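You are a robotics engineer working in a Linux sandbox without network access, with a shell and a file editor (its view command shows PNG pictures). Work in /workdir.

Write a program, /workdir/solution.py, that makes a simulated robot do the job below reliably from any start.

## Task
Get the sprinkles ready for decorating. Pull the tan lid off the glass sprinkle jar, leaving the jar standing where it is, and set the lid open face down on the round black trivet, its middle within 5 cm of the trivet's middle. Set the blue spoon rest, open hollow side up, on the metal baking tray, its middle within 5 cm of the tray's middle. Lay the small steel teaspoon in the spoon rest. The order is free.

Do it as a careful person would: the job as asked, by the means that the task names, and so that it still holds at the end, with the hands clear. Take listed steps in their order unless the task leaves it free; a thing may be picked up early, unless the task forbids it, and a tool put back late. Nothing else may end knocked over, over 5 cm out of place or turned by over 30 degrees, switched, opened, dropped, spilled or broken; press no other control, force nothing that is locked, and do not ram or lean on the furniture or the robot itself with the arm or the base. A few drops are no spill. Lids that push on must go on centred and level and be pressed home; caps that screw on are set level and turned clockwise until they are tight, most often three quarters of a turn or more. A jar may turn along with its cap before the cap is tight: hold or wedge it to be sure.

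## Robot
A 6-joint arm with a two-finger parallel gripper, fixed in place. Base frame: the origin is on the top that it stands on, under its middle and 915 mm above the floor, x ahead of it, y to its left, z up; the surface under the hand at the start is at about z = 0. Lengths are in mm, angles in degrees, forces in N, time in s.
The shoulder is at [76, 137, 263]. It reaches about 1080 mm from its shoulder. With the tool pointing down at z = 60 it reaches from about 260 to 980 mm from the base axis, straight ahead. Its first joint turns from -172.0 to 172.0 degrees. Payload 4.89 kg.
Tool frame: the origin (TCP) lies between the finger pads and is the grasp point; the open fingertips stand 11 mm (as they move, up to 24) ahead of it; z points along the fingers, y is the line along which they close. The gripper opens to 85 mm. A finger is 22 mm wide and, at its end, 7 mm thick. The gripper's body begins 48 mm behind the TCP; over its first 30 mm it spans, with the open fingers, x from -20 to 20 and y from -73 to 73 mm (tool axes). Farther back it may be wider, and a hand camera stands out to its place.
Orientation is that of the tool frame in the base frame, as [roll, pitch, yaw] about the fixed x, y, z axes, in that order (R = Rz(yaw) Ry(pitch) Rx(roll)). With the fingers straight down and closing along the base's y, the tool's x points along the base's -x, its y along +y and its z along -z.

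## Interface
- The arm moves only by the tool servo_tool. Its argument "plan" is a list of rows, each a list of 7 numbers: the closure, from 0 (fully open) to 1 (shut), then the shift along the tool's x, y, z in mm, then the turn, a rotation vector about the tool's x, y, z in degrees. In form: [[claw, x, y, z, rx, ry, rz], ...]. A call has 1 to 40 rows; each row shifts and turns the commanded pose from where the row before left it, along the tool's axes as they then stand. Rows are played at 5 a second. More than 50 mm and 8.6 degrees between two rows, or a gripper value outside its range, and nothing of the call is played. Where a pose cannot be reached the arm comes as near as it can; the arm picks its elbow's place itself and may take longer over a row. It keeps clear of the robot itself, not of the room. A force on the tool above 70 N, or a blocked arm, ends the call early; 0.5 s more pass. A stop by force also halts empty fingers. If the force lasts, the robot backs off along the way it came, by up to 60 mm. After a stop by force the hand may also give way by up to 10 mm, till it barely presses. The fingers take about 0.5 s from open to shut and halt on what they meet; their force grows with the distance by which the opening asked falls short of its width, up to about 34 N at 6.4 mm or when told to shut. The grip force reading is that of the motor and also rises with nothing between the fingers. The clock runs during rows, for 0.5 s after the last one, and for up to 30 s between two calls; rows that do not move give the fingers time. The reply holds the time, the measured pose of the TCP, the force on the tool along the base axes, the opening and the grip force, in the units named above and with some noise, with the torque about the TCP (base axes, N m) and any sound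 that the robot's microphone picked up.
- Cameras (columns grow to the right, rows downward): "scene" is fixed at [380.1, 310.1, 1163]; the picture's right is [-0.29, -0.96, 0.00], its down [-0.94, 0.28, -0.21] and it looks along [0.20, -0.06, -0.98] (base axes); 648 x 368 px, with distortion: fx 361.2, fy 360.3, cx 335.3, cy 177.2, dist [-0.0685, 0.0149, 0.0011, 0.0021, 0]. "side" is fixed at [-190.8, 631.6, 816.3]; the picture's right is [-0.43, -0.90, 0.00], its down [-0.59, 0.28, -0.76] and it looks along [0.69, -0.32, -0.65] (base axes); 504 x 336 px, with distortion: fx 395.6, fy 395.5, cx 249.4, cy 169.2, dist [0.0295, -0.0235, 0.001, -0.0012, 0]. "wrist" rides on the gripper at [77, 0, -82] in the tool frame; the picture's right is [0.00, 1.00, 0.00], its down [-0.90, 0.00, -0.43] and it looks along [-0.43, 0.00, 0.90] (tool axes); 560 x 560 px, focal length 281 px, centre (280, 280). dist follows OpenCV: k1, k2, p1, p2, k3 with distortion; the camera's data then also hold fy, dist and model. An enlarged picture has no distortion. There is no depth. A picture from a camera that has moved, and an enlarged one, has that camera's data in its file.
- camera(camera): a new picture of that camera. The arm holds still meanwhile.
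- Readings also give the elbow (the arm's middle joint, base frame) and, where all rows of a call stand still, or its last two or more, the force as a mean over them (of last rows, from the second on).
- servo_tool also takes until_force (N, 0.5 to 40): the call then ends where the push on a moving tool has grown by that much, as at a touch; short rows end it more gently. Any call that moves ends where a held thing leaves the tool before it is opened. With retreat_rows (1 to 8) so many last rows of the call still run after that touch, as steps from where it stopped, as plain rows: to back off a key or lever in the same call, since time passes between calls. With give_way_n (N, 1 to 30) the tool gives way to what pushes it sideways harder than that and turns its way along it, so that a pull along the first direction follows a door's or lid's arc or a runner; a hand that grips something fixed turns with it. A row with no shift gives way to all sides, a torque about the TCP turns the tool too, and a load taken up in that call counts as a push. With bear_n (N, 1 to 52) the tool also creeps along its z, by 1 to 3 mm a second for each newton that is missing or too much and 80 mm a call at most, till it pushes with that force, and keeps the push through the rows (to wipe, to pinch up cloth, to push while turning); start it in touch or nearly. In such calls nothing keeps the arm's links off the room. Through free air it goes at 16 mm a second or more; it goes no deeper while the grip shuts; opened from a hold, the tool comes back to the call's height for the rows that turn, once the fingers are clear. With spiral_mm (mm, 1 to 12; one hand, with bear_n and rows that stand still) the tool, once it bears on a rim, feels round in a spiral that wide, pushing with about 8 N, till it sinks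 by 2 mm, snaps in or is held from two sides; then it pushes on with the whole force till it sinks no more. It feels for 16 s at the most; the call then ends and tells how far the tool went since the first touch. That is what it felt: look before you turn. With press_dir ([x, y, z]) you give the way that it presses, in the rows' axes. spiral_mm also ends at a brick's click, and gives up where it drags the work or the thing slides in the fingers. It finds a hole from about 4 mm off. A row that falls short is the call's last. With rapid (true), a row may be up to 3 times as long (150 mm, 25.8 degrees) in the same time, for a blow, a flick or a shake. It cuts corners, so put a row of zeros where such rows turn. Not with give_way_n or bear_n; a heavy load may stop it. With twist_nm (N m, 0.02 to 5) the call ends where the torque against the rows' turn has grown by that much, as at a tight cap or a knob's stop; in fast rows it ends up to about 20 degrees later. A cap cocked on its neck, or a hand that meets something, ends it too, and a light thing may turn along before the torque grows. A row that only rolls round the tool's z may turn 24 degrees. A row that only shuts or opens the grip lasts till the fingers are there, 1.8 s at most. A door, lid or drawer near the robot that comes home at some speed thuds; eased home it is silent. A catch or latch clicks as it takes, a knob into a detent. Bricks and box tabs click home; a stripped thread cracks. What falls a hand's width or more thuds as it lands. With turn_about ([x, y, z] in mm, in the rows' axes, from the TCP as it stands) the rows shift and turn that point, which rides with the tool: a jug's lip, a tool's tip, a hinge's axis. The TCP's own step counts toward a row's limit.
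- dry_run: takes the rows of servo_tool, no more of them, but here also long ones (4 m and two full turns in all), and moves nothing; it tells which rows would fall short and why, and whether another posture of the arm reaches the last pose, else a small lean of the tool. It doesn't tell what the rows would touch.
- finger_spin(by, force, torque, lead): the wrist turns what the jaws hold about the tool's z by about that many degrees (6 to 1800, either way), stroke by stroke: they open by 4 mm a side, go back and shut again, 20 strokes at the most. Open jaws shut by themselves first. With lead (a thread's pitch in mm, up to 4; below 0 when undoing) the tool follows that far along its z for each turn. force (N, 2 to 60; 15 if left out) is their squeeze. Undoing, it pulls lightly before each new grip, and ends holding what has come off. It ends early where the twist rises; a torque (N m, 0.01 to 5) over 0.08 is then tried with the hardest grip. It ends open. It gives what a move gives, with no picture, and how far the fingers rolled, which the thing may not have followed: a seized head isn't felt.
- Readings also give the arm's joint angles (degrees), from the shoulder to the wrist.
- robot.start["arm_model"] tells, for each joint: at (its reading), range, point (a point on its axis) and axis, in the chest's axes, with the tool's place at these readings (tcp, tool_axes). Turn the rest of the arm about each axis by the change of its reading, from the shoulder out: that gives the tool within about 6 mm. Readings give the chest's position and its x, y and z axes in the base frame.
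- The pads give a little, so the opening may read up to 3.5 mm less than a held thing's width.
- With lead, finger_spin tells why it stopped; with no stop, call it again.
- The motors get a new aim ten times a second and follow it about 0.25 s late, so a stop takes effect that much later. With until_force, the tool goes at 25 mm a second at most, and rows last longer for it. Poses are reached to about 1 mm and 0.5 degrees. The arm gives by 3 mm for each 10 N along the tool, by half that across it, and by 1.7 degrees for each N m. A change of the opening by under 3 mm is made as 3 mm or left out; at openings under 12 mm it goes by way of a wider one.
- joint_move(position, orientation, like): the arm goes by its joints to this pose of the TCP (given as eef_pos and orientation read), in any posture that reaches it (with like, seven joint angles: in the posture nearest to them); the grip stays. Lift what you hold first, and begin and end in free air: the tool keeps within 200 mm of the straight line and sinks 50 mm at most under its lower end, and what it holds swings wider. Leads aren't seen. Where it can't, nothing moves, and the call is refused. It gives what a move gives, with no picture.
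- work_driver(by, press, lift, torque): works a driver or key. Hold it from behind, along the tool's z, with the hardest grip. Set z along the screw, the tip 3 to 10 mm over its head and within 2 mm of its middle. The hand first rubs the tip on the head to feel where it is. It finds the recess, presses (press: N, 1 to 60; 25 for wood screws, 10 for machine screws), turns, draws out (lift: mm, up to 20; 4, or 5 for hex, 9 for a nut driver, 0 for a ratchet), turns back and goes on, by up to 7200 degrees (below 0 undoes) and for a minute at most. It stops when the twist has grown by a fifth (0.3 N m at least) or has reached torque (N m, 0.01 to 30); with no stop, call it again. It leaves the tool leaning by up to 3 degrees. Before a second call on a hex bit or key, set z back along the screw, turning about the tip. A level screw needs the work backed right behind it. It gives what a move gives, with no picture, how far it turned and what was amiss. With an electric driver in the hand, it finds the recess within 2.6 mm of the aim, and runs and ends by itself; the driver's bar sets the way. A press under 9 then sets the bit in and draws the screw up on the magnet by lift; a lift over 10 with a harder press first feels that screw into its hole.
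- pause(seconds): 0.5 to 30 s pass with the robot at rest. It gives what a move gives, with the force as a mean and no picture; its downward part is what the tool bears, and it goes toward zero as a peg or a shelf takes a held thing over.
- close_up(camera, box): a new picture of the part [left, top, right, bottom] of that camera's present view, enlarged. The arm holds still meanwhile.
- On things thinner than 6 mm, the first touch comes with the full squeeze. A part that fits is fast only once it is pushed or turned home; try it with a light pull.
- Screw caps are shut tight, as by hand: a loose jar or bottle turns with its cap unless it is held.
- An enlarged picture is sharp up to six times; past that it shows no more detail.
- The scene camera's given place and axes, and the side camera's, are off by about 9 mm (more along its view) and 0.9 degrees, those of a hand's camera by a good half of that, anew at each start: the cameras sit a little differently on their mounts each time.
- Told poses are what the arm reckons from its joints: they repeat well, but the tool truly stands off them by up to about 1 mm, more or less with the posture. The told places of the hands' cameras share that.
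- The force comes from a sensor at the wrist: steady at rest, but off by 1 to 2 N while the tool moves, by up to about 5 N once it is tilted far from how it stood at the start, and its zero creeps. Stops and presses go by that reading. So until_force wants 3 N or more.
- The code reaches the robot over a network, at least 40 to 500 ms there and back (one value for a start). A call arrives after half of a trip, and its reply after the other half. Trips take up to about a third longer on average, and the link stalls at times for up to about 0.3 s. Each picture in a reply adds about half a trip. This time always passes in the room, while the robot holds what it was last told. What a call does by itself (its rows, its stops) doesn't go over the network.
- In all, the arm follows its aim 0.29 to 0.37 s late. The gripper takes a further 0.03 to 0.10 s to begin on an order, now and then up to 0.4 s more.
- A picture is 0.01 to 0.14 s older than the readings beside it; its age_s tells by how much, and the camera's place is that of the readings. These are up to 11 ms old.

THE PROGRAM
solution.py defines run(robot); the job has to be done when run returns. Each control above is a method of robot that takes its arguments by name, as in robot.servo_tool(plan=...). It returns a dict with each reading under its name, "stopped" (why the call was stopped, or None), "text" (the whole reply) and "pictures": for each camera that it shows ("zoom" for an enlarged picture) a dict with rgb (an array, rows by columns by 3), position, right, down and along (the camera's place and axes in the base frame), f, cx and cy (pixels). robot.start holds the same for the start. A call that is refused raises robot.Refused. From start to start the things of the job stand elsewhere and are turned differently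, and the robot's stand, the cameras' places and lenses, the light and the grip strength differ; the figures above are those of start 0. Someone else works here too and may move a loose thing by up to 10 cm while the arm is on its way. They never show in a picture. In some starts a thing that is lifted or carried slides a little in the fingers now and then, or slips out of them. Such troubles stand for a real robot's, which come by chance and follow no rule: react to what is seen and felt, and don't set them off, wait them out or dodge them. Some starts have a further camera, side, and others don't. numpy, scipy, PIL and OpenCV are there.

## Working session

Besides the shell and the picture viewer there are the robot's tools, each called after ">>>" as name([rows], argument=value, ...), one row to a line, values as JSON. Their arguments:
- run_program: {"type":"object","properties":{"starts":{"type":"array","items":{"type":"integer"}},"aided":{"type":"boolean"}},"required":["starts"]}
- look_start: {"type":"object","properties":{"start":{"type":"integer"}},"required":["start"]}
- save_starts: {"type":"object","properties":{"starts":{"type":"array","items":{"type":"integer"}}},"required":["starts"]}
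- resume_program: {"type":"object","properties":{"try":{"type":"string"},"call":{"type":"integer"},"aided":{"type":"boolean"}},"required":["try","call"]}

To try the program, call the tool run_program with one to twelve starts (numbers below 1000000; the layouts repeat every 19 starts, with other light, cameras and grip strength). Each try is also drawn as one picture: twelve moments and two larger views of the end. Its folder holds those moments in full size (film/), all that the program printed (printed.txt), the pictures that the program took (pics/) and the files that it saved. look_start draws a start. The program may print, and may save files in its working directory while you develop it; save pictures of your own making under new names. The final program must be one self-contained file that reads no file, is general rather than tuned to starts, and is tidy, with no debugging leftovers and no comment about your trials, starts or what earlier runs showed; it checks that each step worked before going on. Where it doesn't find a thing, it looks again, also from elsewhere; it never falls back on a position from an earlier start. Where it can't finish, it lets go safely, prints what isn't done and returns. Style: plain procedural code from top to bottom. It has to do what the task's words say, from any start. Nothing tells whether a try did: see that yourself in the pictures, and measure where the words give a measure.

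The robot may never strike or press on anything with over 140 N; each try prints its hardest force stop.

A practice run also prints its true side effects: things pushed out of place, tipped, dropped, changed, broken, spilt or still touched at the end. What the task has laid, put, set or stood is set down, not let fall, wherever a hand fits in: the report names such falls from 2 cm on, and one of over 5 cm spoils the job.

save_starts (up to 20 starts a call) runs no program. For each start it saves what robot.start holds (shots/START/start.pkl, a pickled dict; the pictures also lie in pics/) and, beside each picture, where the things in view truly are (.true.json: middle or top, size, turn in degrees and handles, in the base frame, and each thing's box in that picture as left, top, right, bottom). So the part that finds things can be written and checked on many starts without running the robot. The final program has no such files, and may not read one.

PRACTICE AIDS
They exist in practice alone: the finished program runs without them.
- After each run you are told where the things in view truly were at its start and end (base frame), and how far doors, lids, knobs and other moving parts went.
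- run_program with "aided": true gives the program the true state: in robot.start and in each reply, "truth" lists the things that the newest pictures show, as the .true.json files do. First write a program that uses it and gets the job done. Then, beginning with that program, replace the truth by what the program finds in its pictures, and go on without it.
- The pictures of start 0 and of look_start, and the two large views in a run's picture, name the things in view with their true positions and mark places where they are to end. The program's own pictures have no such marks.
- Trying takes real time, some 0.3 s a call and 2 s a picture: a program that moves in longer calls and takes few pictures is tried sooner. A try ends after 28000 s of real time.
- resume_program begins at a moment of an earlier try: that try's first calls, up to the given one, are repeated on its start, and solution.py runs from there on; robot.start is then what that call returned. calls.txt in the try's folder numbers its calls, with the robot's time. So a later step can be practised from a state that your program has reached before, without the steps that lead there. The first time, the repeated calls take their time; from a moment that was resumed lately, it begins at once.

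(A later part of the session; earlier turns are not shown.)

```bash
cd /workdir; sed -n 330,720p dev/main.py
```

```text
    return cv2.remap(image, pixels[None].astype(np.float32), None, cv2.INTER_LINEAR)[0]


def agreement(view, field, shape, line, pos, rot):
    """How well the picture's edges follow each point of a line of the shape, and which points are in view."""
    points = line.points @ rot.T + pos
    points[:, 2] -= shape.wall * (np.sum((line.inward @ rot.T) * (points - view.position), 1) > 0)
    (pixels, ahead), (seen, _) = project(view, np.array([points, points + line.along @ rot.T]))
    way = (ahead - pixels) @ [1, 1j]
    normal = (-1j * way / (np.abs(way) + 1e-9)) ** shape.order
    return (sample(field, pixels) @ [1, -1j] * normal).real * seen, seen


def likeness(view, field, surface, shape, pos, yaw, whole):
    """A score from 0 to 1: edges all round the outline, none along its guards, and the right surface within."""
    rot = turn(UP, yaw)
    marks, seen = agreement(view, field, shape, shape.rim, pos, rot)
    parts = np.sort([m[s].mean() for m, s in zip(np.split(marks, 12), np.split(seen, 12)) if s.sum() > 9] or [0])
    edges = (parts[:(len(parts) + 1) // 2].mean() + parts.mean()) / 2 * np.clip(2 * seen.mean() / whole - 1, 0, 1)
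    clutter = sum(max(0, agreement(view, field, shape, guard, pos, rot)[0].mean() - 0.2) for guard in shape.guards)
    pixels, seen = project(view, shape.inside @ rot.T + pos)
    filled = (sample(surface, pixels) * seen).sum() / (seen.sum() + 1)
    return float(edges * max(0, 1 - clutter) * min(1, filled / 0.6))


def climb(merit, start, step):
    """The numbers near start that have the most merit."""
    count = len(start)
    simplex = start + np.vstack([np.zeros(count), np.eye(count) * step])
    options = dict(initial_simplex=simplex, xatol=0.1, fatol=1e-3, maxfev=14 * count ** 2)
    return minimize(lambda numbers: -merit(*numbers), start, method="Nelder-Mead", options=options).x


def refine(view, field, shape, pos, yaw):
    spin = 0 if shape.round else 50 / shape.reach

    def merit(x, y, twist):
        return agreement(view, field, shape, shape.rim, pos + [x, y, 0], turn(UP, yaw + spin * twist))[0].mean()

    x, y, twist = climb(merit, np.zeros(3), shape.cell)
    return pos + [x, y, 0], yaw + spin * twist


def stencil(shape, yaw, size):
    rot, pattern = turn(UP, yaw), np.zeros((2 * size + 1, 2 * size + 1, 2), np.float32)
    for line, weight in [(shape.rim, 1)] + [(guard, -1.3) for guard in shape.guards]:
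        x, y = np.rint((line.points @ rot.T)[:, :2] / shape.cell).astype(int).T + size
        normal = (line.inward @ rot.T @ [1, 1j, 0]) ** shape.order
        np.add.at(pattern, (y, x), weight * np.stack([normal.real, normal.imag], 1))
    return pattern


def rough_places(view, field, shape, middle, half):
    """The likeliest places and turns of the shape within half of middle."""
    top = shape.rim.points[:, 2].mean() * UP
    blur = max(0.3, 0.4 * shape.cell * view.focal[0] / np.linalg.norm(middle - view.position))
    flat, seen, grid = plan_view(view, cv2.GaussianBlur(field, (0, 0), blur), middle + top, half + shape.reach, shape.cell)
    left, upper, width, height = cv2.boundingRect(seen.astype(np.uint8))
    if min(width, height) < 2:
        return
    flat, seen, grid = (array[upper:upper + height, left:left + width] for array in (flat, seen, grid))
    along_y, along_x = np.gradient(project(view, grid)[0] @ [1, 1j])
    normal = (flat @ [1, 1j]) ** (1 / shape.order)
    normal = (normal * along_x.conj()).real + 1j * (normal * along_y.conj()).real
    edges = (normal / (np.abs(normal) + 1e-9)) ** shape.order * np.linalg.norm(flat, axis=2) * seen
    size = int(max(np.linalg.norm(line.points, axis=1).max() for line in [shape.rim, *shape.guards]) / shape.cell) + 2
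    edges = cv2.copyMakeBorder(np.dstack([edges.real, edges.imag]).astype(np.float32), *[size] * 4, cv2.BORDER_CONSTANT)
    best, best_yaw = np.zeros(seen.shape, np.float32), np.zeros(seen.shape)
    for yaw in range(0, 360, shape.turn_step):
        match = cv2.matchTemplate(edges, stencil(shape, yaw, size), cv2.TM_CCORR)
        best_yaw[match > best] = yaw
        best = np.maximum(best, match)
    best[apart(grid, middle) > half] = 0
    for _ in range(12):
        peak = np.unravel_index(np.argmax(best), best.shape)
        if best[peak] < 25:
            return
        yield grid[peak] - top, best_yaw[peak]
        best[apart(grid, grid[peak]) < 0.2 * shape.reach] = 0


def search(view, shape, middle, half, least, whole=None):
    """The distinct matches of the shape within half of middle that score at least so much, best first."""
    surface = shape.surface(view.rgb).astype(np.float32)
    field = edge_field(shape.channel(view.rgb), shape, np.linalg.norm(middle - view.position) / view.focal[0])
    matches = []
    for foot in shape.feet:
        for rough in rough_places(view, field, shape, np.array([*middle[:2], foot]), half):
            pos, yaw = refine(view, field, shape, *rough)
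            matches.append(place(pos, yaw, likeness(view, field, surface, shape, pos, yaw, whole or shape.whole)))
    distinct = []
    for match in sorted(matches, key=lambda m: -m.score):
        if match.score >= least and all(apart(match.pos, other.pos) > 30 for other in distinct):
            distinct.append(match)
    return distinct


# ---------------------------------------------------------------- the arm

def tool_pose():
    rot = Rotation.from_euler("xyz", arm.now["orientation"], degrees=True).as_matrix()
    return np.array(arm.now["eef_pos"], float), rot


def forward(joints):
    """The tool's place and axes at these joint angles, and each joint's axis and a point on it."""
    start = arm.robot.start
    links = start["arm_model"]
    rot, shift = np.array(start["chest axes"]).T, np.array(start["chest position"])
    axes, points = [], []
    for axis, point, angle in zip(links["axis"], np.array(links["point"]), joints - np.array(links["at"])):
        axes.append(rot @ axis)
        points.append(rot @ point + shift)
        step = turn(axis, angle)
        shift, rot = shift + rot @ (point - step @ point), rot @ step
    return rot @ links["tcp"] + shift, rot @ np.array(links["tool_axes"]).T, np.array(axes), np.array(points)


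def inverse(pos, rot):
    """Joint angles, elbow up, that come as near to the pose as they can, and whether they reach it."""
    waist = bearing(pos - WAIST) - 15
    joints = np.array([waist, 15, 0, 100, 115, 90, wrap(waist - bearing(-rot[:, 0]))])
    for _ in range(20):
        at, tool_axes, axes, points = forward(joints)
        miss = np.r_[pos - at, 300 * np.radians(tool_axes @ turn_between(tool_axes, rot))]
        if np.linalg.norm(miss) < 1:
            break
        jacobian = np.hstack([np.cross(axes, at - points), 300 * axes]).T
        step = np.degrees(np.linalg.solve(jacobian.T @ jacobian + 25 * np.eye(7), jacobian.T @ miss))
        joints += step * min(1, 25 / np.abs(step).max())
    joints[6] = wrap(joints[6])
    return joints, np.linalg.norm(miss) < 1


def strain(pos, rot):
    """A cost that grows as the arm nears its limits at this pose, and a little with the wrist's turn to it."""
    joints, reached = inverse(pos, rot)
    low, high = np.array(arm.robot.start["arm_model"]["range"]).T
    room = np.append(np.minimum(joints - low, high - joints)[high > low], (joints[3] - 15) / 2)
    if not reached or room.min() < 3:
        return np.inf
    return np.sum(np.maximum(0, 15 - room) ** 2) / 30 + abs(joints[6] - arm.now["joint angles"][6]) / 200


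def rows_through(poses, start, step, turn_step):
    pos, rot = start
    rows = []
    for to_pos, to_rot in poses:
        spin = turn_between(rot, to_rot)
        count = int(np.ceil(max(1, np.linalg.norm(to_pos - pos) / step, np.linalg.norm(spin) / turn_step)))
        for i in range(count):
            shift = (to_pos - pos) @ rot @ turn(spin, i / count)
            rows.append(np.r_[arm.claw, shift / count, spin / count].tolist())
        pos, rot = to_pos, to_rot
    return rows


def follow(poses, step=45.0, turn_step=8.0, start=None, **options):
    """Move through the poses in straight lines. False if the move was stopped on the way."""
    rows = rows_through(poses, start or tool_pose(), step, turn_step)
    for first in range(0, len(rows), 40):
        arm.now = arm.robot.servo_tool(plan=rows[first:first + 40], **options)
        if arm.now["stopped"]:
            return False
    return True


def spin_between(start, goal):
    """The turn about the upright from one pose to another, the way round that the wrist can go."""
    change = inverse(*goal)[0] - inverse(*start)[0]
    spin = change[0] - change[6]
    return spin + wrap(bearing(goal[1][:, 1]) - bearing(start[1][:, 1]) - spin)


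def route(start, goal, bulge):
    """Poses that rise to the travel height, swing round the base and sink to the goal."""
    (from_pos, from_rot), (to_pos, to_rot) = start, goal
    spin = spin_between(start, goal)
    tilt = turn_between(turn(UP, spin) @ from_rot, to_rot)
    if apart(from_pos, to_pos) < 25 and abs(spin) < 20:
        return [goal]
    first, last = (np.array([apart(pos, WAIST), bearing(pos - WAIST), pos[2]]) for pos in (from_pos, to_pos))
    length = np.hypot(last[0] - first[0], np.radians(last[1] - first[1]) * max(first[0], last[0])) + 2 * bulge
    count = int(max(length / 42, np.hypot(spin, np.linalg.norm(tilt)) / 7.5)) + 1
    poses = []
    for share in np.linspace(0, 1, count + 1):
        radius, angle, z = first + share * (last - first)
        radius += np.clip(550 - radius, -bulge, bulge) * np.sin(np.pi * share)
        rot = turn(UP, spin * share) @ from_rot @ turn(tilt, share)
        poses.append((WAIST + radius * heading(angle) + max(z, TRAVEL_HEIGHT) * UP, rot))
    return poses + [goal]


def can_follow(poses, then):
    """Whether the arm can follow a long run of poses, and then go on through a few more."""
    samples = poses[:-2:len(poses) // 16 + 1] + poses[-2:] + list(then)
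    return not arm.robot.dry_run(plan=rows_through(samples, tool_pose(), 4000, 180)).get("would fall short")


def drive(poses, step):
    if not follow(poses, step):
        raise Stuck(f"a move was stopped: {arm.now['stopped']}")


def travel(goal, then=()):
    """Take the empty hand to a pose, if there is a way to it and on through the poses in then."""
    pos, rot = tool_pose()
    for outward, bulge in ((0, 0), (0, 200), (80, 0)):
        start = pos + outward * heading(bearing(pos - WAIST)), rot
        poses = [start] * (outward > 0) + route(start, goal, bulge)
        if can_follow(poses, then):
            drive(poses, 49)
            return True
    return False


def set_opening(width):
    arm.claw = 1 - width / FULL_OPENING
    arm.now = arm.robot.servo_tool(plan=[[arm.claw, 0, 0, 0, 0, 0, 0]])


def load():
    """The upward force on the tool at rest."""
    arm.now = arm.robot.pause(seconds=0.5)
    return arm.now["mean force"][2]


def rise(height, step=20.0):
    pos, rot = tool_pose()
    return follow([(pos + height * UP, rot)], step=step)


def feel_toward(pos, rot, force=4):
    """Move to a pose, slowly at the end, and stop at a touch. Gives the distance that is left."""
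    for _ in range(2):
        way = pos - tool_pose()[0]
        length = np.linalg.norm(way)
        if length < 20 or follow([(pos - way * 18 / length, rot)], step=10, until_force=force):
            follow([(pos, rot)], step=2, until_force=force)
        if not arm.now["stopped"] or np.linalg.norm(pos - tool_pose()[0]) < 20:
            break
    return np.linalg.norm(pos - tool_pose()[0])


# ---------------------------------------------------------------- looking

def look_from(target, distance, yaws=ALL_ROUND, leans=(0, -12, 12, -24, 25)):
    """Bring the hand's camera to an easy pose from which it sees the target above the fingers."""
    choices = []
    for rank, lean in enumerate(leans):
        for yaw in yaws:
            rot = facing(yaw, lean)
            pos = target - rot @ (CAMERA + distance * np.array([-0.21, 0, 0.98]))
            if pos[2] > TRAVEL_HEIGHT - 20:
                choices.append((strain(pos, rot) + 0.4 * rank, pos, rot))
    choices.sort(key=lambda choice: choice[0])
    return any(travel((pos, rot)) for cost, pos, rot in choices[:10] if np.isfinite(cost))


def is_at(shape, thing, other, reach):
    """Whether two places of a thing agree to within so many mm, and for a long thing to within 8 degrees."""
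    return np.linalg.norm(thing.pos - other.pos) < reach and (shape.round or abs(wrap(thing.yaw - other.yaw)) < 8)


def confirmed(view, shape, match):
    """A small thing's place in an enlarged picture. Where it was seen before, it may be partly hidden."""
    last = known.get(shape.name)
    for sure in search(enlarged(view, match.pos, 100), shape, match.pos, 25, 0.35)[:1]:
        if sure.score >= shape.enough or last and is_at(shape, sure, last, 6):
            return sure
        hints.append(sure)
    return None


def remember(view, shape, middle, half, least=None):
    """Note the best match of a shape within half of middle, if there is one."""
    for match in search(view, shape, middle, half, least or shape.enough)[:1]:
        known[shape.name] = match


def inspect(shape, pos, half, whole=None):
    """Look for a thing near pos from where the hand is. Note it if it is there, and its tall neighbours."""
    view = hand_view()
    if arm.hold:
        hide(view, outline(arm.hold.shape, held_place()))
    for match in search(view, shape, pos, half, 0.25 if shape.small else shape.enough, whole)[:4]:
        thing = confirmed(view, shape, match) if shape.small else match
        if thing:
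            known[shape.name] = thing
            if thing.pos[2] == ON_JAR:
                known[JAR.name] = place(thing.pos * [1, 1, 0])
            if shape is LID or shape is SPOON:
                remember(view, BOWL, thing.pos, 350)
            if shape is SPOON:
                remember(view, JAR, *((known[JAR.name].pos, 110) if JAR.name in known else (thing.pos, 350)))
            return thing
    return None


def guesses(shape):
    """Places to look at, the likeliest first, each with how to look at it."""
    last = known.get(shape.name)
    if last:
        yield last.pos, {}
        yaw = bearing(-tool_pose()[1][:, 0])
        for aside in (180, 90, -90, 0):
            yield last.pos, dict(yaws=yaw + aside + np.array([0, -30, 30]), leans=(12, 25, 0, -12))
    anchor = (last or known.get(JAR.name) or place([600, 0, 0])).pos
    spots = [radius * heading(angle) for radius, step in ((330, 36), (580, 21), (830, 15)) for angle in range(-108, 109, step)]
    tried = []
    for count, spot in enumerate([anchor * [1, 1, 0]] + sorted(spots, key=lambda spot: apart(spot, anchor))):
        if not shape.small and count % 2 == 0:
            hints.extend(search(scene_view(), shape, 4 * WAIST, 850, 0.3)[:3])
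        while hints:
            hint = hints.pop(0).pos
            if all(apart(hint, pos) > 60 for pos in tried):
                tried.append(hint)
                yield hint, {}
        yield spot, {}


def locate(shape):
    hints.clear()
    for pos, how in guesses(shape):
        if look_from(pos, shape.distance, **how):
            thing = inspect(shape, pos, 260)
            if thing:
                return thing
    raise Missing(f"the {shape.name} was not found")


def survey():
    """Note roughly where things are, and learn how the hand's camera sits on its mount."""
    view = as_view(arm.robot.start["pictures"]["scene"], False)
    for shape in (LID, TRIVET, TRAY, REST):
        remember(view, shape, 4 * WAIST, 850, 0.4)
    middle = np.mean([thing.pos for thing in known.values()] or [WAIST], axis=0)
    remember(view, BOWL, middle, 550)
    for angle in bearing(middle) + np.array([0, 30, -30]):
        spot = 540 * heading(angle)
        views = [hand_view() for distance, aside, lean in ((400, -65, 0), (400, 65, 0), (300, 0, -20))
                 if look_from(spot, distance, [angle + aside], [lean])]
        fix = fit_camera_mount(views, spot) if len(views) == 3 else None
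        if fix is not None:
            arm.camera_fix = fix
            return


# ---------------------------------------------------------------- taking

def a_hold(shape, offset, flip, lean, tips):
    """A way to hold a thing: so far along it, with the camera toward its front (flip 180) or its back (0)."""
    rim = shape.rim.points
    width = 2 * rim[np.abs(rim[:, 0] - offset) < 11, 1].max()
    return SimpleNamespace(
        shape=shape, offset=offset, flip=flip, lean=lean, tips=tips, width=width,
        opening=min(FULL_OPENING, width + 17),
        ahead=np.interp(width, (7, 28, 48, 70), (24, 23, 20.5, 16.5)))  # the fingertips' reach past the TCP


def hand_pose(hold, thing):
    """The tool's pose when it has this hold on a thing at this place."""
    rot = facing(thing.yaw + hold.flip, hold.lean)
    pads = hold.tips + 11 * abs(rot[2, 0]) + 6 * abs(rot[2, 2])
    return thing.pos + hold.offset * heading(thing.yaw) + pads * UP - (hold.ahead - 6) * rot[:, 2], rot


def held_place():
    """Where the held thing is if it has not slid."""
    pos, rot = tool_pose()
    yaw = bearing(rot[:, 1]) - 90 - arm.hold.flip
    return place(pos - hand_pose(arm.hold, place([0, 0, 0], yaw))[0], yaw)


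def hand_points(pose, gap):
    """Points on the fingers, the gripper's body and the camera."""
    sections = [(20, 11, gap / 2 + 7), (-14, 14, gap / 2 + 14), (-28, 20, gap / 2 + 28), (-48, 20, gap / 4 + 52),
                (-64, 20, gap / 8 + 63), (-80, 38, gap / 8 + 60), (-110, 45, 45)]
    body = [(x * i, y * j, z) for z, x, y in sections for i in (-1, 0, 1) for j in np.linspace(-1, 1, 7)]
    camera = [CAMERA + (x, y, z) for x in (-25, 0, 25) for y in (-25, 0, 25) for z in (-20, 10)]
    return np.array(body + camera) @ pose[1].T + pose[0]


def others(shape, among):
    """Those of the shapes in among that have been seen, except this one, each with its place."""
    return [(other, known[other.name]) for other in among if other is not shape and other.name in known]


def crowding(hold, pose):
    """A cost that grows as the open hand at this pose nears the jar or the bowl, unless it is right over them."""
    points, room = hand_points(pose, hold.opening), 24
```

```bash
cd /workdir; sed -n 720,1130p dev/main.py
```

```text
    points, room = hand_points(pose, hold.opening), 24
    for tall, thing in others(hold.shape, (JAR, BOWL)):
        if apart(pose[0], thing.pos) > 25:
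            beside = apart(points, thing.pos) - np.interp(points[:, 2], (0, tall.top), tall.radii)
            room = min(room, np.maximum(beside, points[:, 2] - tall.top).min())
    return (24 - room) ** 2 / 25


def ranked(hold, places):
    """The places at which the thing can be held so, the easiest first; a place's score counts against it."""
    poses = [hand_pose(hold, thing) for thing in places]
    costs = [strain(*pose) + crowding(hold, pose) + thing.score for pose, thing in zip(poses, places)]
    return [(costs[i], places[i]) for i in np.argsort(costs) if np.isfinite(costs[i])]


def approach(shape, thing, goals, failed):
    """Choose a hold that suits both the thing and one of its goals, and hover over it. Gives the hold and the turn."""
    starts = [place(thing.pos, yaw) for yaw in (range(0, 360, 15) if shape.round else [thing.yaw])]
    tips = JAR.top + 2 - ON_JAR if thing.pos[2] == ON_JAR else shape.grip.tips
    choices = []
    for offset in shape.grip.offsets:
        for flip in (180,) if shape.round else (180, 0):
            for lean in shape.grip.leans:
                hold = a_hold(shape, offset, flip, lean, tips)
                dislike = abs(offset - shape.grip.offsets[0]) / 7 + (flip == 0) - lean / 8 + 3 * failed[offset, flip, lean]
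                for goal_cost, _ in ranked(hold, goals)[:1]:
                    choices += [(dislike + goal_cost + cost, hold, start) for cost, start in ranked(hold, starts)[:3]]
    for _, hold, start in sorted(choices, key=lambda choice: choice[0])[:12]:
        pos, rot = hand_pose(hold, start)
        if travel((pos - HOVER * rot[:, 2], rot), then=[(pos, rot), (pos + CARRY * UP, rot)]):
            set_opening(hold.opening)
            return hold, start.yaw
    raise Stuck(f"the {shape.name} is out of reach")


def take(shape, thing, goals, failed):
    """Close the fingers on a thing, following it if it is moved meanwhile. Gives whether it is held."""
    doubted = None
    for _ in range(4):
        hold, yaw = approach(shape, thing, goals, failed)
        hover, before = tool_pose(), thing
        thing = inspect(shape, thing.pos, 130)
        if not thing:
            blame(hold, failed, 0.3)
            return False
        if not is_at(shape, thing, before, 12):
            continue
        pos, rot = hand_pose(hold, place(thing.pos, yaw if shape.round else thing.yaw))
        follow([(pos - (HOVER - 20) * rot[:, 2], rot)])
        if feel_toward(pos, rot) > 6:
            follow([hover], step=20)
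            break
        if arm.now["stopped"]:
            rise(1.5)
        if doubted and is_at(shape, thing, doubted, 5) or search(hand_view(), shape, thing.pos, 7, 0.3, whole=0.4):
            hold.unladen = load()
            set_opening(0)
            if is_holding(hold):
                arm.hold = hold
                hold.seat = None if shape.small else seat()
                return True
            set_opening(hold.opening)
            follow([hover], step=20)
            break
        doubted = thing
        follow([hover], step=20)
    blame(hold, failed)
    return False


def blame(hold, failed, share=1.0):
    """Count a mishap against this hold, so that another is preferred next time."""
    failed[hold.offset, hold.flip, hold.lean] += share


def is_holding(hold):
    least = 1.5 if hold.shape.small else hold.width - 6  # the teaspoon may turn on edge between the fingers
    return least < arm.now["gripper_width"] < hold.width + 7


def release():
    """Open the fingers and draw them back."""
    set_opening(min(FULL_OPENING, arm.hold.width + 12))
    arm.hold = None
    pos, rot = tool_pose()
    follow([(pos + 30 * UP, rot)], step=10)
    follow([(pos + 30 * UP - 80 * rot[:, 2], rot)])


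def heard_pop():
    return "pop" in str(arm.now.get("heard"))


def pull_off():
    """Work the held lid loose by rocking it against the standing jar, and draw it up once the jar stays behind."""
    pos, rot = aim = tool_pose()
    middle = held_place().pos + 10 * UP
    for press in (4.5, 6.5, 8.5, 11, 13.5):
        for side in (1, -1):
            pivot = middle + LID.reach * side * rot[:, 1]
            tilt = turn(np.cross(UP, side * rot[:, 1]), 5.5)
            rocked = pivot + tilt @ (pos - pivot) - press * UP, tilt @ rot
            if not follow([(pos - 2 * UP, rot), rocked], step=4, turn_step=2, start=aim):
                raise Stuck(f"rocking the lid was stopped: {arm.now['stopped']}")
            aim = rocked
            if heard_pop():
                break
        for lift in (6, 15):
            follow([(pos + lift * UP, rot)], step=3, turn_step=2, start=aim)
            aim = pos + lift * UP, rot
            if is_holding(arm.hold) and not heard_pop() and arm.hold.unladen - load() > 1.7:
                break
        else:
            return
    follow([(pos, rot)], step=2, start=aim)
    release()
    raise Stuck("the lid has not come off")


# ---------------------------------------------------------------- carrying and setting down

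def seat():
    """How the held thing lies in the fingers: how far it has sunk and tipped, and how well that is seen."""
    shape, thing, view = arm.hold.shape, held_place(), hand_view()
    tips, shifts = range(-12, 49, 3), (0,)
    if shape is LID:
        shape, tips, shifts = HELD_LID, (0,), np.arange(-6, 7, 1.5)
        view.clear[:] = 1  # all of its top shows between the fingers
    field = edge_field(shape.channel(view.rgb), shape, 0.3)
    level, pivot = turn(UP, thing.yaw), np.array([arm.hold.offset, 0, np.median(shape.rim.points[:, 2])])

    def merit(sunk, tipped, shift, aside, skew):
        rot = level @ turn([0, tipped, skew], 0 if shape.round else 1)
        pos = thing.pos + level @ (pivot + [shift, aside, -sunk]) - rot @ pivot
        marks, seen = agreement(view, field, shape, shape.rim, pos, rot)
        return marks.sum() / (seen.sum() + 20)

    starts = [np.array([sunk, tipped, shift, 0.0, 0.0]) for sunk in range(-4, 23, 2) for tipped in tips for shift in shifts]
    starts.sort(key=lambda start: -merit(*start))
    best = max((climb(merit, start, 2) for start in starts[:4]), key=lambda found: merit(*found))
    return SimpleNamespace(sunk=best[0], tipped=0 if shape.round else best[1], score=merit(*best))


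def has_slid():
    if arm.hold.shape.small:
        return False
    first, now = arm.hold.seat, seat()
    return now.sunk - first.sunk > 4.5 or abs(now.tipped - first.tipped) > 13 or now.score < first.score / 3


def clearing(x, y, yaw, body, obstacles):
    """The heights at which the body clears the obstacles at these places, and where its points then are."""
    swept = (x + 1j * y)[:, None] + np.exp(1j * np.radians(yaw))[:, None] * (body @ [1, 1j, 0])
    z = np.full(len(x), CARRY)
    for other, thing in obstacles:
        near = np.abs(swept - thing.pos @ [1, 1j, 0]) < other.reach + 16
        z = np.maximum(z, np.max(near * (max(other.top, 34) + 18 - body[:, 2]), axis=1))
    return z, swept


def drawn_clear(thing, body, obstacles):
    """The nearest place to which a thing beside an obstacle can be drawn as it is lifted."""
    spots = np.array([thing.pos + shift * heading(angle) for shift in range(0, 61, 6) for angle in range(0, 360, 20)])
    z, _ = clearing(spots[:, 0], spots[:, 1], np.full(len(spots), thing.yaw), body, obstacles)
    return place(spots[np.argmax(z < CARRY + 10)], thing.yaw) if thing.pos[2] < CARRY / 2 else thing


def lay_out(knots, body, obstacles):
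    """Even steps through the knots (x, y, turn), each at the height at which the body clears the obstacles."""
    effort = np.cumsum(np.r_[0, np.linalg.norm(np.diff(knots, axis=0) * [1, 1, 2.5], axis=1)])
    steps = np.linspace(0, effort[-1], int(effort[-1] / 18) + 2)
    x, y, yaw = (np.interp(steps, effort, column) for column in knots.T)
    z, swept = clearing(x, y, yaw, body, obstacles)
    return np.stack([x, y, maximum_filter1d(z, 3)], 1), yaw, swept


def ways(goal):
    """Ways to carry the held thing over a goal, the best first: short, over the counter and low where they can be."""
    hold = arm.hold
    hand = hand_points(hand_pose(hold, place([0, 0, 0])), hold.width)
    body = np.vstack([hold.shape.rim.points[::8] * [1, 1, 0], hand[hand[:, 2] < JAR.top + 18 - CARRY]])
    obstacles = others(hold.shape, (JAR, BOWL, REST))
    start = drawn_clear(held_place(), body, obstacles)
    counter = cv2.convexHull(np.array([thing.pos[:2] for thing in known.values()], np.float32))
    spin, line = spin_between(tool_pose(), hand_pose(hold, goal)), goal.pos - start.pos
    choices = []
    for share in (0.1, 0.25, 0.4, 0.6):
        for aside in range(-160, 161, 20):
            via = start.pos + share * line + aside * heading(bearing(line) + 90)
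            if cv2.pointPolygonTest(counter, tuple(via[:2]), True) < -60:
                continue
            wrist = arm.now["joint angles"][6] + wrap(bearing(via - WAIST) - bearing(start.pos - WAIST))
            for early in (angle for angle in range(-120, 121, 20) if angle == 0 or abs(wrist - angle) < 165):
                knots = np.array([start.pos, 0.8 * start.pos + 0.2 * via, via, goal.pos])
                knots[:, 2] = start.yaw + np.array([0, early, early, spin])
                path, yaws, swept = lay_out(knots, body, obstacles)
                at_stand = np.any((swept[:, :30].real < 165) & (np.abs(swept[:, :30].imag + 25) < 235), axis=1)
                cost = 1 + 8 * (path[:, 2] > CARRY + 10) + 30 * at_stand + np.maximum(0, 330 - apart(path, WAIST)) / 40
                choices.append((cost.sum() + abs(aside) / 1000, knots[2], path, yaws))
    tried = []
    for _, knot, path, yaws in sorted(choices, key=lambda choice: choice[0]):
        if len(tried) < 5 and all(np.linalg.norm((knot - other) * [1, 1, 1.5]) > 70 for other in tried):
            tried.append(knot)
            yield [place(pos, yaw) for pos, yaw in zip(path, yaws)]


def plan_carry(goals):
    for _, goal in ranked(arm.hold, goals)[:6]:
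        pos, rot = hand_pose(arm.hold, goal)
        for way in ways(goal):
            if can_follow([hand_pose(arm.hold, spot) for spot in way], [(pos, rot), (pos + 30 * UP - 80 * rot[:, 2], rot)]):
                return goal, way
    raise Stuck(f"there is no way to carry the {arm.hold.shape.name}")


def has_room(shape, spot):
    """Whether a thing set down here would lie flat, clear of the rims of the others."""
    rim = outline(shape, spot)[::4, None]
    return spot.pos[2] == CARRY and all(apart(rim, outline(other, thing)).min() > 36
                                        for other, thing in others(shape, (JAR, BOWL, TRAY, TRIVET, REST)))


def carry(way, failed):
    """Follow the way in short legs. If the thing slides, stop at the nearest spot with room. Gives whether it arrived."""
    hold = arm.hold
    poses = [hand_pose(hold, spot) for spot in way]
    at, end = 0, len(way) - 1
    drive(poses[:1], 12)
    while at < end:
        if not is_holding(hold):
            raise Stuck(f"the {hold.shape.name} slipped from the fingers")
        if has_slid():
            spots = [i for i, spot in enumerate(way) if has_room(hold.shape, spot)] + [end]
            if at == 0 and way[0].pos[2] == CARRY:
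                blame(hold, failed)
                return False
            stop = min(spots, key=lambda i: abs(i - at - 1))
            drive(poses[at:stop + 1] if stop >= at else poses[stop:at][::-1], 25)
            return stop == end
        drive(poses[at + 1:at + 8], 25)
        at += 7
    return True


def bring(support, goals_on, failed):
    """Carry the held thing over its support, following that if it has been moved. Gives where to set it down."""
    for _ in range(3):
        target = known[support.name]
        goal, way = plan_carry(goals_on(target))
        if not carry(way, failed):
            return None
        now = inspect(support, target.pos, 130, whole=0.4)
        if not now:
            break
        if apart(now.pos, target.pos) < 12 and (support is TRAY or is_at(support, now, target, 12)):
            return min(goals_on(now), key=lambda new: apart(new.pos, goal.pos) + abs(wrap(new.yaw - goal.yaw)))
    return goal


def set_down(goal):
    """Lower the held thing to its goal, or else to whatever is under it, and let go."""
    shape, spot = arm.hold.shape, goal or place(held_place().pos * [1, 1, 0], held_place().yaw)
    pos, rot = hand_pose(arm.hold, spot)
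    if is_holding(arm.hold) and shape.small and goal:
        feel_toward(pos, rot, force=3)
        if arm.now["stopped"]:
            rise(2)
    elif is_holding(arm.hold):
        feel_toward(pos - 8 * UP, rot)
        if goal and not arm.now["stopped"]:
            feel_toward(pos - 30 * UP, rot)
    known[shape.name] = spot
    release()


def move(shape, thing, support, goals_on, failed):
    if take(shape, thing, goals_on(known[support.name]), failed):
        if known[shape.name].pos[2] == ON_JAR:
            pull_off()
        set_down(bring(support, goals_on, failed))


# ---------------------------------------------------------------- the three steps
# Each looks at how things stand and tells whether all is as it should be; if not, it has one go at it.

def lid_goals(trivet):
    outward = heading(bearing(trivet.pos - WAIST))
    return [place(trivet.pos + shift * outward + ON_TRIVET * UP, yaw, shift / 8)
            for shift in (0, 15) for yaw in range(0, 360, 15)]


def rest_goals(tray):
    return [place(tray.pos + ON_TRAY * UP, tray.yaw + angle) for angle in (0, 180)]


def spoon_goals(rest):
    return [place((rest.pos + 14 * heading(rest.yaw)) * [1, 1, 0] + 19 * UP, rest.yaw)]


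def lid_step(failed):
    trivet, lid = locate(TRIVET), locate(LID)
    if lid.pos[2] < ON_JAR and apart(lid.pos, trivet.pos) < 35:
        return True
    move(LID, lid, TRIVET, lid_goals, failed)
    return False


def roll_of(rest):
    """How far the spoon rest leans about its keel: a few degrees one way as it normally lies."""
    view, pivot = hand_view(), 18 * UP
    field = edge_field(blueness(view.rgb), REST, 1.0)

    def merit(x, y, z, twist, roll):
        rot = turn(UP, rest.yaw + twist / 2) @ turn([1, 0, 0], 4 * roll)
        return agreement(view, field, REST, REST.rim, rest.pos + [x, y, z] + pivot - rot @ pivot, rot)[0].mean()

    fits = [climb(merit, np.array([0, 0, 0, 0, roll], float), 2) for roll in (-2, 2)]
    return 4 * max(fits, key=lambda fit: merit(*fit))[4]


def rock_back(rest):
    """Touch the raised rim of a spoon rest that has rolled over its keel, so that it settles as it lay."""
    rim = rest.pos + turn(UP, rest.yaw) @ [50, -44, 0]
    poses = [hand_pose(SimpleNamespace(offset=0, flip=0, lean=lean, tips=19, ahead=24), place(rim, yaw))
             for lean in (0, -15, -30) for yaw in ALL_ROUND]
    for pos, rot in sorted(poses, key=lambda pose: strain(*pose) + 3 * abs(pose[1][2, 0]))[:20]:
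        if travel((pos + HOVER * UP, rot), then=[(pos, rot)]):
            set_opening(0)
            feel_toward(pos, rot)
            rise(60)
            set_opening(FULL_OPENING / 2)
            return


def rest_step(failed):
    tray, rest = locate(TRAY), locate(REST)
    if apart(rest.pos, tray.pos) >= 30:
        move(REST, rest, TRAY, rest_goals, failed)
    elif roll_of(rest) < -1 and failed["rolled"] < 2:
        failed["rolled"] += 1
        rock_back(rest)
    else:
        return True
    return False


def lies_in(spoon, rest):
    """Whether the teaspoon's bowl and the middle of its handle are well within the rest's rim."""
    rim = outline(REST, rest)[:, :2].astype(np.float32)
    points = [(spoon.pos + along * heading(spoon.yaw))[:2] for along in (47, 0, -35)]
    return all(cv2.pointPolygonTest(rim, tuple(point), True) > 5 for point in points)


def spoon_step(failed):
    rest = locate(REST)
    laid = inspect(LAID_SPOON, rest.pos, 110)
    if laid and lies_in(laid, rest):
        return True
    if laid:
        move(LAID_SPOON, laid, REST, spoon_goals, failed)
    else:
        move(SPOON, locate(SPOON), REST, spoon_goals, failed)
    return False


def see_through(step):
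    """Repeat a step until a look shows that it holds. Gives whether it does, and whether anything was done."""
    failed = Counter()
    for attempt in range(10):
        try:
            if step(failed):
                return True, attempt > 0
        except Missing as trouble:
            print(trouble)
            break
        except (Stuck, arm.robot.Refused) as trouble:
            print(trouble)
            if arm.hold:
                set_down(None)
    return False, False


def run(robot):
    vars(arm).update(robot=robot, now=robot.start, claw=0.0, hold=None, camera_fix=np.zeros(6))
    known.clear()
    try:
        survey()
    except (Stuck, robot.Refused) as trouble:
        print(trouble)
    steps = {lid_step: "the lid is not on the trivet",
             rest_step: "the spoon rest is not on the tray",
             spoon_step: "the teaspoon is not in the spoon rest"}
    for _ in range(3):
        results = [see_through(step) for step in steps]
        if not any(changed for _, changed in results):
            break
    undone = [lack for lack, (done, _) in zip(steps.values(), results) if not done]
    print("Not done: " + "; ".join(undone) if undone else "Done.")
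```

```bash
cd /workdir; ls runs | tail -14; cat dev/brief.sh; dev/brief.sh runs/040_start257 170 | head -90
```

```text
039_start238
039_start239
040_start240
040_start241
040_start242
040_start243
040_start244
040_start245
040_start246
040_start248
040_start251
040_start254
040_start255
040_start257
#!/bin/sh
# brief.sh dir : carries in short
awk '/^ +T /{t=$0; sub(/^ +T /,"",t); next} / seat /{s=$0; sub(/.*-> /,"",s); print $1, "   seat", s, "|", t; t=""; next} /PLAN|RAISED| approach | carry |pull_off| take .*False/{l=$0; sub(/\(\(?\[.*-> /,"-> ",l); sub(/, \(\[.*-> /," -> ",l); print substr(l,1,'${2:-200}')}' /workdir/runs/$1/trace.txtawk: fatal: cannot open file `/workdir/runs/runs/040_start257/trace.txt' for reading: No such file or directory
```

```bash
cd /workdir; awk 'length>120 {print FILENAME": "FNR": "length}' dev/main.py
```

```text
dev/main.py: 153: 122
dev/main.py: 291: 121
dev/main.py: 386: 123
dev/main.py: 638: 127
dev/main.py: 744: 123
dev/main.py: 857: 124
dev/main.py: 930: 124
dev/main.py: 943: 122
```

```bash
cd /workdir; dev/brief.sh 040_start257 190 | head -90; cat runs/040_start257/printed.txt | head; ls runs/040_start257
```

```text
  42.2 approach (lid, [933.0, -111.5, 85.0] y0 s0.73, -> (hold(0,180,-20,11.0), 285) [0.5s]
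55.6    seat sunk 4.0 tipped 0.0 s0.65 [0.1s] | 
  65.8 pull_off () -> None [0.0s]
  65.8 PLAN 43 high 6 [(933, -111, 112, -435), (857, -64, 112, -437), (775, -39, 44, -447), (692, -13, 44, -457), (610, 13, 44, -466), (527, 38, 44, -476), (445, 64, 44, -486), (362, 90, 44,
67.7    seat sunk 3.5 tipped 0.0 s0.68 [0.1s] | lid [934.0, -113.0, 124.0] t1 off [1.0, -2.3, -0.3] foot 112 jar [936.0, -111.0, 47.0] t0
71.2    seat sunk 2.9 tipped 0.0 s0.67 [0.1s] | lid [824.0, -57.0, 56.0] t1 off [0.1, -2.2, -0.6] foot 44
74.2    seat sunk 3.6 tipped 0.0 s0.68 [0.1s] | lid [709.0, -19.0, 57.0] t1 off [0.2, -1.2, -0.3] foot 45
77.2    seat sunk 3.4 tipped 0.0 s0.72 [0.1s] | lid [593.0, 17.0, 57.0] t1 off [-0.5, -1.5, 0.3] foot 44
80.2    seat sunk 2.8 tipped 0.0 s0.67 [0.1s] | lid [477.0, 51.0, 56.0] t1 off [-0.7, -2.0, -0.3] foot 44
83.1    seat sunk 2.3 tipped 0.0 s0.64 [0.1s] | lid [361.0, 89.0, 56.0] t1 off [-1.1, -0.8, -0.2] foot 44
  86.2 carry -> True [0.6s]
 192.1 approach (spoon rest, [399.8, -354.0, 2.0] y241 s0.94, -> (hold(-25,180,0,1), 241.48) [0.1s]
205.5    seat sunk 1.8 tipped 1.4 s0.77 [0.1s] | lid [246.0, 124.0, 32.0] t1 off [-1.6, -1.1, 0.4] foot 19
 205.5 PLAN 24 high 0 [(401, -354, 44, -118), (459, -312, 44, -135), (511, -275, 44, -159), (562, -238, 44, -184), (614, -200, 44, -208)] [0.1s]
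208.4    seat sunk 1.5 tipped 1.9 s0.77 [0.1s] | spoon rest [401.0, -354.0, 54.0] t1 off [0.1, 0.2, -3.1] foot 43
211.5    seat sunk 1.9 tipped 1.3 s0.77 [0.1s] | spoon rest [480.0, -298.0, 55.0] t0 off [-0.0, -0.4, -3.4] foot 44
214.5    seat sunk 2.1 tipped 1.5 s0.74 [0.1s] | spoon rest [552.0, -245.0, 54.0] t0 off [0.5, 0.6, -3.4] foot 43
217.7    seat sunk 1.8 tipped 1.6 s0.78 [0.1s] | spoon rest [624.0, -193.0, 55.0] t0 off [0.4, 0.2, -3.4] foot 44
 219.8 carry -> True [0.6s]
 281.6 approach (teaspoon, [841.6, 186.8, 1.0] y124 s0.60, -> (hold(-12,180,0,1.5), 123.54) [0.1s]
 299.4 approach (teaspoon, [842.4, 186.5, 1.0] y124 s0.61, -> (hold(-12,180,0,1.5), 124.03) [0.1s]
 299.4 take (teaspoon, [841.6, 186.8, 1.0] y124 s0.60, -> False [4.6s]
 320.7 approach (teaspoon, [765.4, 200.0, 1.0] y129 s0.50, -> (hold(46,180,0,1.5), 128.86) [0.1s]
 336.1 PLAN 37 high 9 [(780, 211, 44, -233), (752, 214, 44, -199), (674, 224, 44, -193), (617, 201, 85, -196), (621, 113, 85, -202), (625, 25, 44, -209), (629, -63, 52, -215), (633, -150, 52
 351.8 carry -> True [0.0s]
Done.
calls.txt
film
film.png
log.pkl
pics
printed.txt
solution.py
trace.txt
```

```bash
cd /workdir; cat dev/sec.sh; dev/sec.sh 040_start257 270 340 230 | head -90
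```

```text
#!/bin/sh
# sec.sh dir from to
awk -v a="$2" -v b="$3" '$0~a{f=1} f{print} f&&$0~b{exit}' /workdir/runs/$1/trace.txt | grep -v "PIC\| travel" | sed 's/spoon rest:.*//; s/servo_tool //' | cut -c1-${4:-170}
 132.2 DRY would fall short: row 2, 3, 4, 5, 6, 7, 8, 9, 10, 11, 12, 13 (row 2: the arm would meet the robot's body; short by 2.0 mm and 4.0 degrees; no clear po
 132.2 DRY would fall short: row 11, 12, 13 (row 11: the arm would meet the robot's body; short by 29.0 mm and 15.0 degrees; no clear posture reaches the last po
 132.2 DRY would fall short: row 7, 8, 9, 10, 11, 12, 13 (row 7: the arm would meet the robot's body; short by 6.0 mm and 8.0 degrees; no clear posture reaches t
 132.2 DRY would fall short: row 2, 3, 4, 5, 6, 7, 8, 9, 10, 11, 12, 13, 14, 15 (row 2: the arm would meet the robot's body; short by 2.0 mm and 3.0 degrees; no 
 132.2 DRY would fall short: row 13, 14, 15 (row 13: the arm would meet the robot's body; short by 24.0 mm and 16.0 degrees; no clear posture reaches the last po
 132.2 DRY would fall short: row 8, 9, 10, 11, 12, 13, 14, 15 (row 8: the arm would meet the robot's body; short by 5.0 mm and 8.0 degrees; no clear posture reac
 132.2 DRY would fall short: row 3, 4, 5, 6, 7 (row 3: the arm would meet the robot's body; short by 6.0 mm and 11.0 degrees; another posture of the arm reaches 
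 149.0   n19 [-249.3, 402.9, 324.2] [-179.7, -12.2, -89.9] F[0.5, 1.6, 1.0] M[-0.18, 0.09, -0.01] w82.9 g0.0  
 149.0 search (view, tray, [-248.9, 345.3, 0.0], 260) -> () [0.7s]
 149.0 DRY would fall short: row 4, 5, 6, 7 (row 4: the arm would meet the robot's body; short by 22.0 mm and 6.0 degrees; no clear posture reaches the last pose
 149.0 DRY would fall short: row 11, 12, 13, 14 (row 11: the arm would meet the robot's body; short by 13.0 mm and 2.0 degrees; no clear posture reaches the last
 149.0 DRY would fall short: row 6, 7, 8, 9 (row 6: the arm would meet the robot's body; short by 38.0 mm and 7.0 degrees; no clear posture reaches the last pose
 149.0 DRY would fall short: row 5, 6, 7, 8, 9, 10 (row 5: the arm would meet the robot's body; short by 12.0 mm and 6.0 degrees; no clear posture reaches the la
 149.0 DRY would fall short: row 12, 13, 14 (row 12: the arm would meet the robot's body; short by 29.0 mm and 5.0 degrees; no clear posture reaches the last pos
 149.0 DRY would fall short: row 7, 8, 9, 10, 11, 12 (row 7: the arm would meet the robot's body; short by 7.0 mm and 2.0 degrees; no clear posture reaches the l
 149.0 DRY would fall short: row 7, 8, 9, 10, 11, 12, 13, 14 (row 7: the arm would meet the robot's body; short by 4.0 mm and 4.0 degrees; no clear posture reach
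 149.0 DRY would fall short: row 13, 14 (row 13: the arm would meet the robot's body; short by 30.0 mm and 7.0 degrees; no clear posture reaches the last pose fr
 149.0 DRY would fall short: row 6, 7, 8, 9 (row 6: the arm would meet the robot's body; short by 13.0 mm and 7.0 degrees; no clear posture reaches the last pose
 149.0 DRY would fall short: row 3, 4, 5, 6, 7, 8 (row 3: the arm would meet the robot's body; short by 16.0 mm and 4.0 degrees; no clear posture reaches the las
 149.0 DRY would fall short: row 6, 7, 8, 9, 10 (row 6: the arm would meet the robot's body; short by 6.0 mm and 2.0 degrees; no clear posture reaches the last p
 149.0 DRY would fall short: row 5, 6, 7, 8, 9, 10 (row 5: the arm would meet the robot's body; short by 22.0 mm and 4.0 degrees; no clear posture reaches the la
 149.0 DRY would fall short: row 4, 5, 6, 7, 8, 9, 10, 11 (row 4: the arm would meet the robot's body; short by 11.0 mm and 4.0 degrees; no clear posture reaches
 149.0 DRY would fall short: row 7, 8, 9 (row 7: the arm would meet the robot's body; short by 67.0 mm and 9.0 degrees; no clear posture reaches the last pose fr
 149.0 DRY would fall short: row 7, 8, 9, 10, 11, 12, 13 (row 7: the arm would meet the robot's body; short by 27.0 mm and 7.0 degrees; no clear posture reaches 
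 149.0 DRY would fall short: row 5, 6 (row 5: the arm would meet the robot's body; short by 12.0 mm and 6.0 degrees; no clear posture reaches the last pose from 
 149.0 DRY would fall short: row 12, 13 (row 12: the arm would meet the robot's body; short by 9.0 mm and 1.0 degrees; no clear posture reaches the last pose fro
 149.0 DRY would fall short: row 6, 7, 8 (row 6: the arm would meet the robot's body; short by 5.0 mm and 1.0 degrees; no clear posture reaches the last pose fro
 149.0 DRY would fall short: row 6, 7, 8, 9, 10, 11, 12, 13, 14 (row 6: the arm would meet the robot's body; short by 9.0 mm and 5.0 degrees; no clear posture re
 149.0 DRY would fall short: row 8, 9 (row 8: the arm would meet the robot's body; short by 66.0 mm and 11.0 degrees; no clear posture reaches the last pose from
 149.0 DRY would fall short: row 6, 7, 8, 9 (row 6: the arm would meet the robot's body; short by 35.0 mm and 14.0 degrees; no clear posture reaches the last pos
 149.0 DRY would fall short: row 8, 9, 10 (row 8: the arm would meet the robot's body; short by 7.0 mm and 7.0 degrees; no clear posture reaches the last pose fr
 149.0 DRY would fall short: row 12, 13 (row 12: the arm would meet the robot's body; short by 9.0 mm and 2.0 degrees; no clear posture reaches the last pose fro
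 149.0 DRY would fall short: row 10, 11, 12 (row 10: the arm would meet the robot's body; short by 15.0 mm and 7.0 degrees; no clear posture reaches the last pos
 149.0 DRY would fall short: row 10, 11, 12, 13, 14 (row 10: the arm would meet the robot's body; short by 3.0 mm and 5.0 degrees; no clear posture reaches the l
 149.0 DRY would fall short: row 13, 14 (row 13: the arm would meet the robot's body; short by 8.0 mm and 3.0 degrees; no clear posture reaches the last pose fro
 149.0 DRY would fall short: row 7, 8, 9 (row 7: the arm would meet the robot's body; short by 8.0 mm and 6.0 degrees; no clear posture reaches the last pose fro
 163.2   n7 [-277.8, 395.4, 324.7] [-179.9, -11.8, -59.7] F[0.2, 0.7, 0.9] M[-0.03, 0.06, -0.02] w82.9 g0.1  
 163.2 search (view, tray, [-248.9, 345.3, 0.0], 260) -> () [0.8s]
 163.2 search (view, tray, [240.0, 0.0, 0.0], 850) -> ([638.6, -194.6, 0.0] y138 s0.76, [671.1, -222.0, 0.0] y135 s0.38) [5.2s]
 179.7   n40 [626.8, -191.6, 330.4] [-179.7, 0.0, 149.8] F[0.7, 0.7, 1.1] M[-0.08, 0.11, 0.01] w82.9 g0.1  
 179.7 search (view, tray, [638.6, -194.6, 0.0], 260) -> ([644.7, -178.1, 0.0] y137 s0.68) [0.8s]
 179.7 locate (tray) -> [644.7, -178.1, 0.0] y137 s0.68 [10.6s]
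 184.5   n10 [407.5, -373.1, 213.4] [179.9, -0.2, 120.2] F[0.7, 1.0, 0.7] M[-0.12, 0.12, 0.02] w82.9 g0.1  
 184.5 search (view, spoon rest, [399.8, -360.8, 2.0], 260) -> ([399.8, -354.0, 2.0] y241 s0.94) [0.3s]
 184.5 locate (spoon rest) -> [399.8, -354.0, 2.0] y241 s0.94 [0.4s]
 190.6   n19 [411.8, -331.6, 148.9] [-179.9, 0.2, -118.9] F[0.3, 0.2, 1.2] M[-0.01, 0.06, 0.02] w82.9 g0.2  
 192.1   n1 [411.9, -331.6, 148.6] [-179.8, 0.2, -119.0] F[0.21, 0.14, 1.12] M[0.01, 0.04, 0.01] w64.8 g0.0  
 192.1 approach (spoon rest, [399.8, -354.0, 2.0] y241 s0.94, ([644.7, -178.1, 4.0] y137 s0.00, [644.7, -178.1, 4.0] y317 s0.00), Counter()) -> (hold(-25,180,0,1), 241.48) [0.1s]
 192.1 search (view, spoon rest, [399.8, -354.0, 2.0], 130) -> ([400.6, -354.4, 2.0] y242 s0.92, [354.3, -440.0, 2.0] y61 s0.57) [0.3s]
 194.0   n1 [412.2, -332.3, 128.3] [-180.0, -0.4, -117.8] F[0.1, -0.1, 1.6] M[0.02, 0.01, 0.03] w64.4 g0.1  
 198.4   n9 [412.8, -332.4, 42.0] [-179.9, 0.2, -118.3] F[0.5, 0.0, 1.1] M[0.01, 0.07, 0.01] w64.8 g0.1  
 201.4   n10 [412.7, -332.4, 24.5] [-179.8, 0.2, -118.3] F[-0.1, 0.7, 1.4] M[-0.06, -0.01, 0.02] w64.4 g0.3  
 201.4 feel_toward ([412.4, -332.4, 23.6], R) -> 0.95 [0.0s]
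 201.4 search (view, spoon rest, [400.6, -354.4, 2.0], 7) -> ([401.7, -355.6, 2.0] y243 s0.76) [0.1s]
 203.5   pause n0 [412.7, -332.4, 24.6] [-179.8, 0.2, -118.3] F[0.12, 0.71, 1.52] M[-0.02, 0.04, 0.02] w64.8 g0.0  
 203.5 load () -> 1.52 [0.0s]
 205.5   n1 [412.5, -332.4, 24.7] [-179.9, -0.2, -118.4] F[0.54, 1.36, 3.72] M[-0.1, 0.11, 0.02] w48.6 g29.8  
 205.5 seat () -> sunk 1.8 tipped 1.4 s0.77 [0.1s]
 205.5 take (spoon rest, [399.8, -354.0, 2.0] y241 s0.94, ([644.7, -178.1, 4.0] y137 s0.00, [644.7, -178.1, 4.0] y317 s0.00), Counter()) -> True [0.7s]
 205.5 PLAN 24 high 0 [(401, -354, 44, -118), (459, -312, 44, -135), (511, -275, 44, -159), (562, -238, 44, -184), (614, -200, 44, -208)] [0.1s]
 208.4   n4 [412.8, -332.2, 64.7] [179.7, 0.2, -118.4] F[0.5, 0.9, -0.7] M[-0.05, 0.05, 0.01] w48.6 g29.5  
            T spoon rest [401.0, -354.0, 54.0] t1 off [0.1, 0.2, -3.1] foot 43
 208.4 seat () -> sunk 1.5 tipped 1.9 s0.77 [0.1s]
 208.4 has_slid () -> False [0.1s]
 211.5   n7 [500.4, -283.1, 66.0] [-179.9, -0.1, -144.5] F[-0.7, 0.8, -1.1] M[-0.05, -0.18, 0.02] w48.6 g29.3  
            T spoon rest [480.0, -298.0, 55.0] t0 off [-0.0, -0.4, -3.4] foot 44
 211.5 seat () -> sunk 1.9 tipped 1.3 s0.77 [0.1s]
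 211.5 has_slid () -> False [0.1s]
 214.5   n7 [576.5, -245.1, 65.0] [-179.9, 0.1, -178.8] F[0.1, -0.6, -0.4] M[0.1, -0.05, 0.01] w48.6 g29.7  
            T spoon rest [552.0, -245.0, 54.0] t0 off [0.5, 0.6, -3.4] foot 43
 214.5 seat () -> sunk 2.1 tipped 1.5 s0.74 [0.1s]
 214.5 has_slid () -> False [0.1s]
 217.7   n7 [644.5, -206.9, 66.0] [-180.0, 0.1, 146.7] F[-0.1, 0.2, -1.4] M[-0.05, -0.08, 0.02] w48.6 g30.1  
            T spoon rest [624.0, -193.0, 55.0] t0 off [0.4, 0.2, -3.4] foot 44
 217.7 seat () -> sunk 1.8 tipped 1.6 s0.78 [0.1s]
 217.7 has_slid () -> False [0.1s]
 219.8   n2 [662.9, -195.7, 65.9] [179.9, -0.2, 136.5] F[0.2, 0.3, -1.4] M[-0.1, -0.03, 0.02] w48.6 g29.7  
            T spoon rest [645.0, -178.0, 55.0] t0 off [0.2, 0.5, -3.3] foot 44
 219.8 carry (([400.6, -354.4, 44.0] y-118 s0.00, [415.0, -344.0, 44.0] y-118 s0.00, [428.1, -334.5, 44.0] y-120 s0.00, [438.4, -327.1, 44.0] y-125 s0.00), Counter()) -> True [0.6s]
 219.8 search (view, tray, [644.7, -178.1, 0.0], 130) -> () [0.3s]
 219.8 bring (tray, f, Counter()) -> [644.7, -178.1, 4.0] y137 s0.00 [0.9s]
 222.8   n4 [663.9, -195.6, 35.1] [179.9, -0.1, 137.0] F[0.5, 0.4, -0.4] M[-0.07, 0.01, 0.05] w48.6 g29.5  
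            T spoon rest [646.0, -178.0, 25.0] t0 off [0.4, 0.5, -2.5] foot 13
 224.8   n9 [663.3, -195.0, 28.9] [179.9, -0.1, 137.0] F[-0.2, 1.0, -0.5] M[-0.17, -0.07, 0.02] w48.6 g29.4 stopped in row 6: the force on the tool changed by as much as was asked; the commanded pose now lies on the row's line, as
            T spoon rest [645.0, -177.0, 18.0] t0 off [-0.0, 0.9, -3.3] foot 7
 224.8 feel_toward ([662.9, -195.2, 17.6], R) -> 11.31 [0.0s]
 226.1   n1 [663.4, -195.0, 29.0] [179.9, -0.1, 137.0] F[0.02, 1.03, 0.95] M[-0.12, 0.05, 0.03] w58.8 g0.1  
            T spoon rest [645.0, -178.0, 18.0] t0 off [-0.1, -0.1, -3.4] foot 7
 227.7   n3 [663.0, -194.7, 58.6] [179.9, -0.1, 137.0] F[0.5, 1.0, 0.8] M[-0.15, 0.07, 0.0] w58.8 g0.0  
 229.0   n2 [663.2, -194.8, 139.3] [179.9, 0.0, 137.0] F[0.6, 0.3, 1.0] M[-0.03, 0.07, 0.02] w58.8 g0.0  
```

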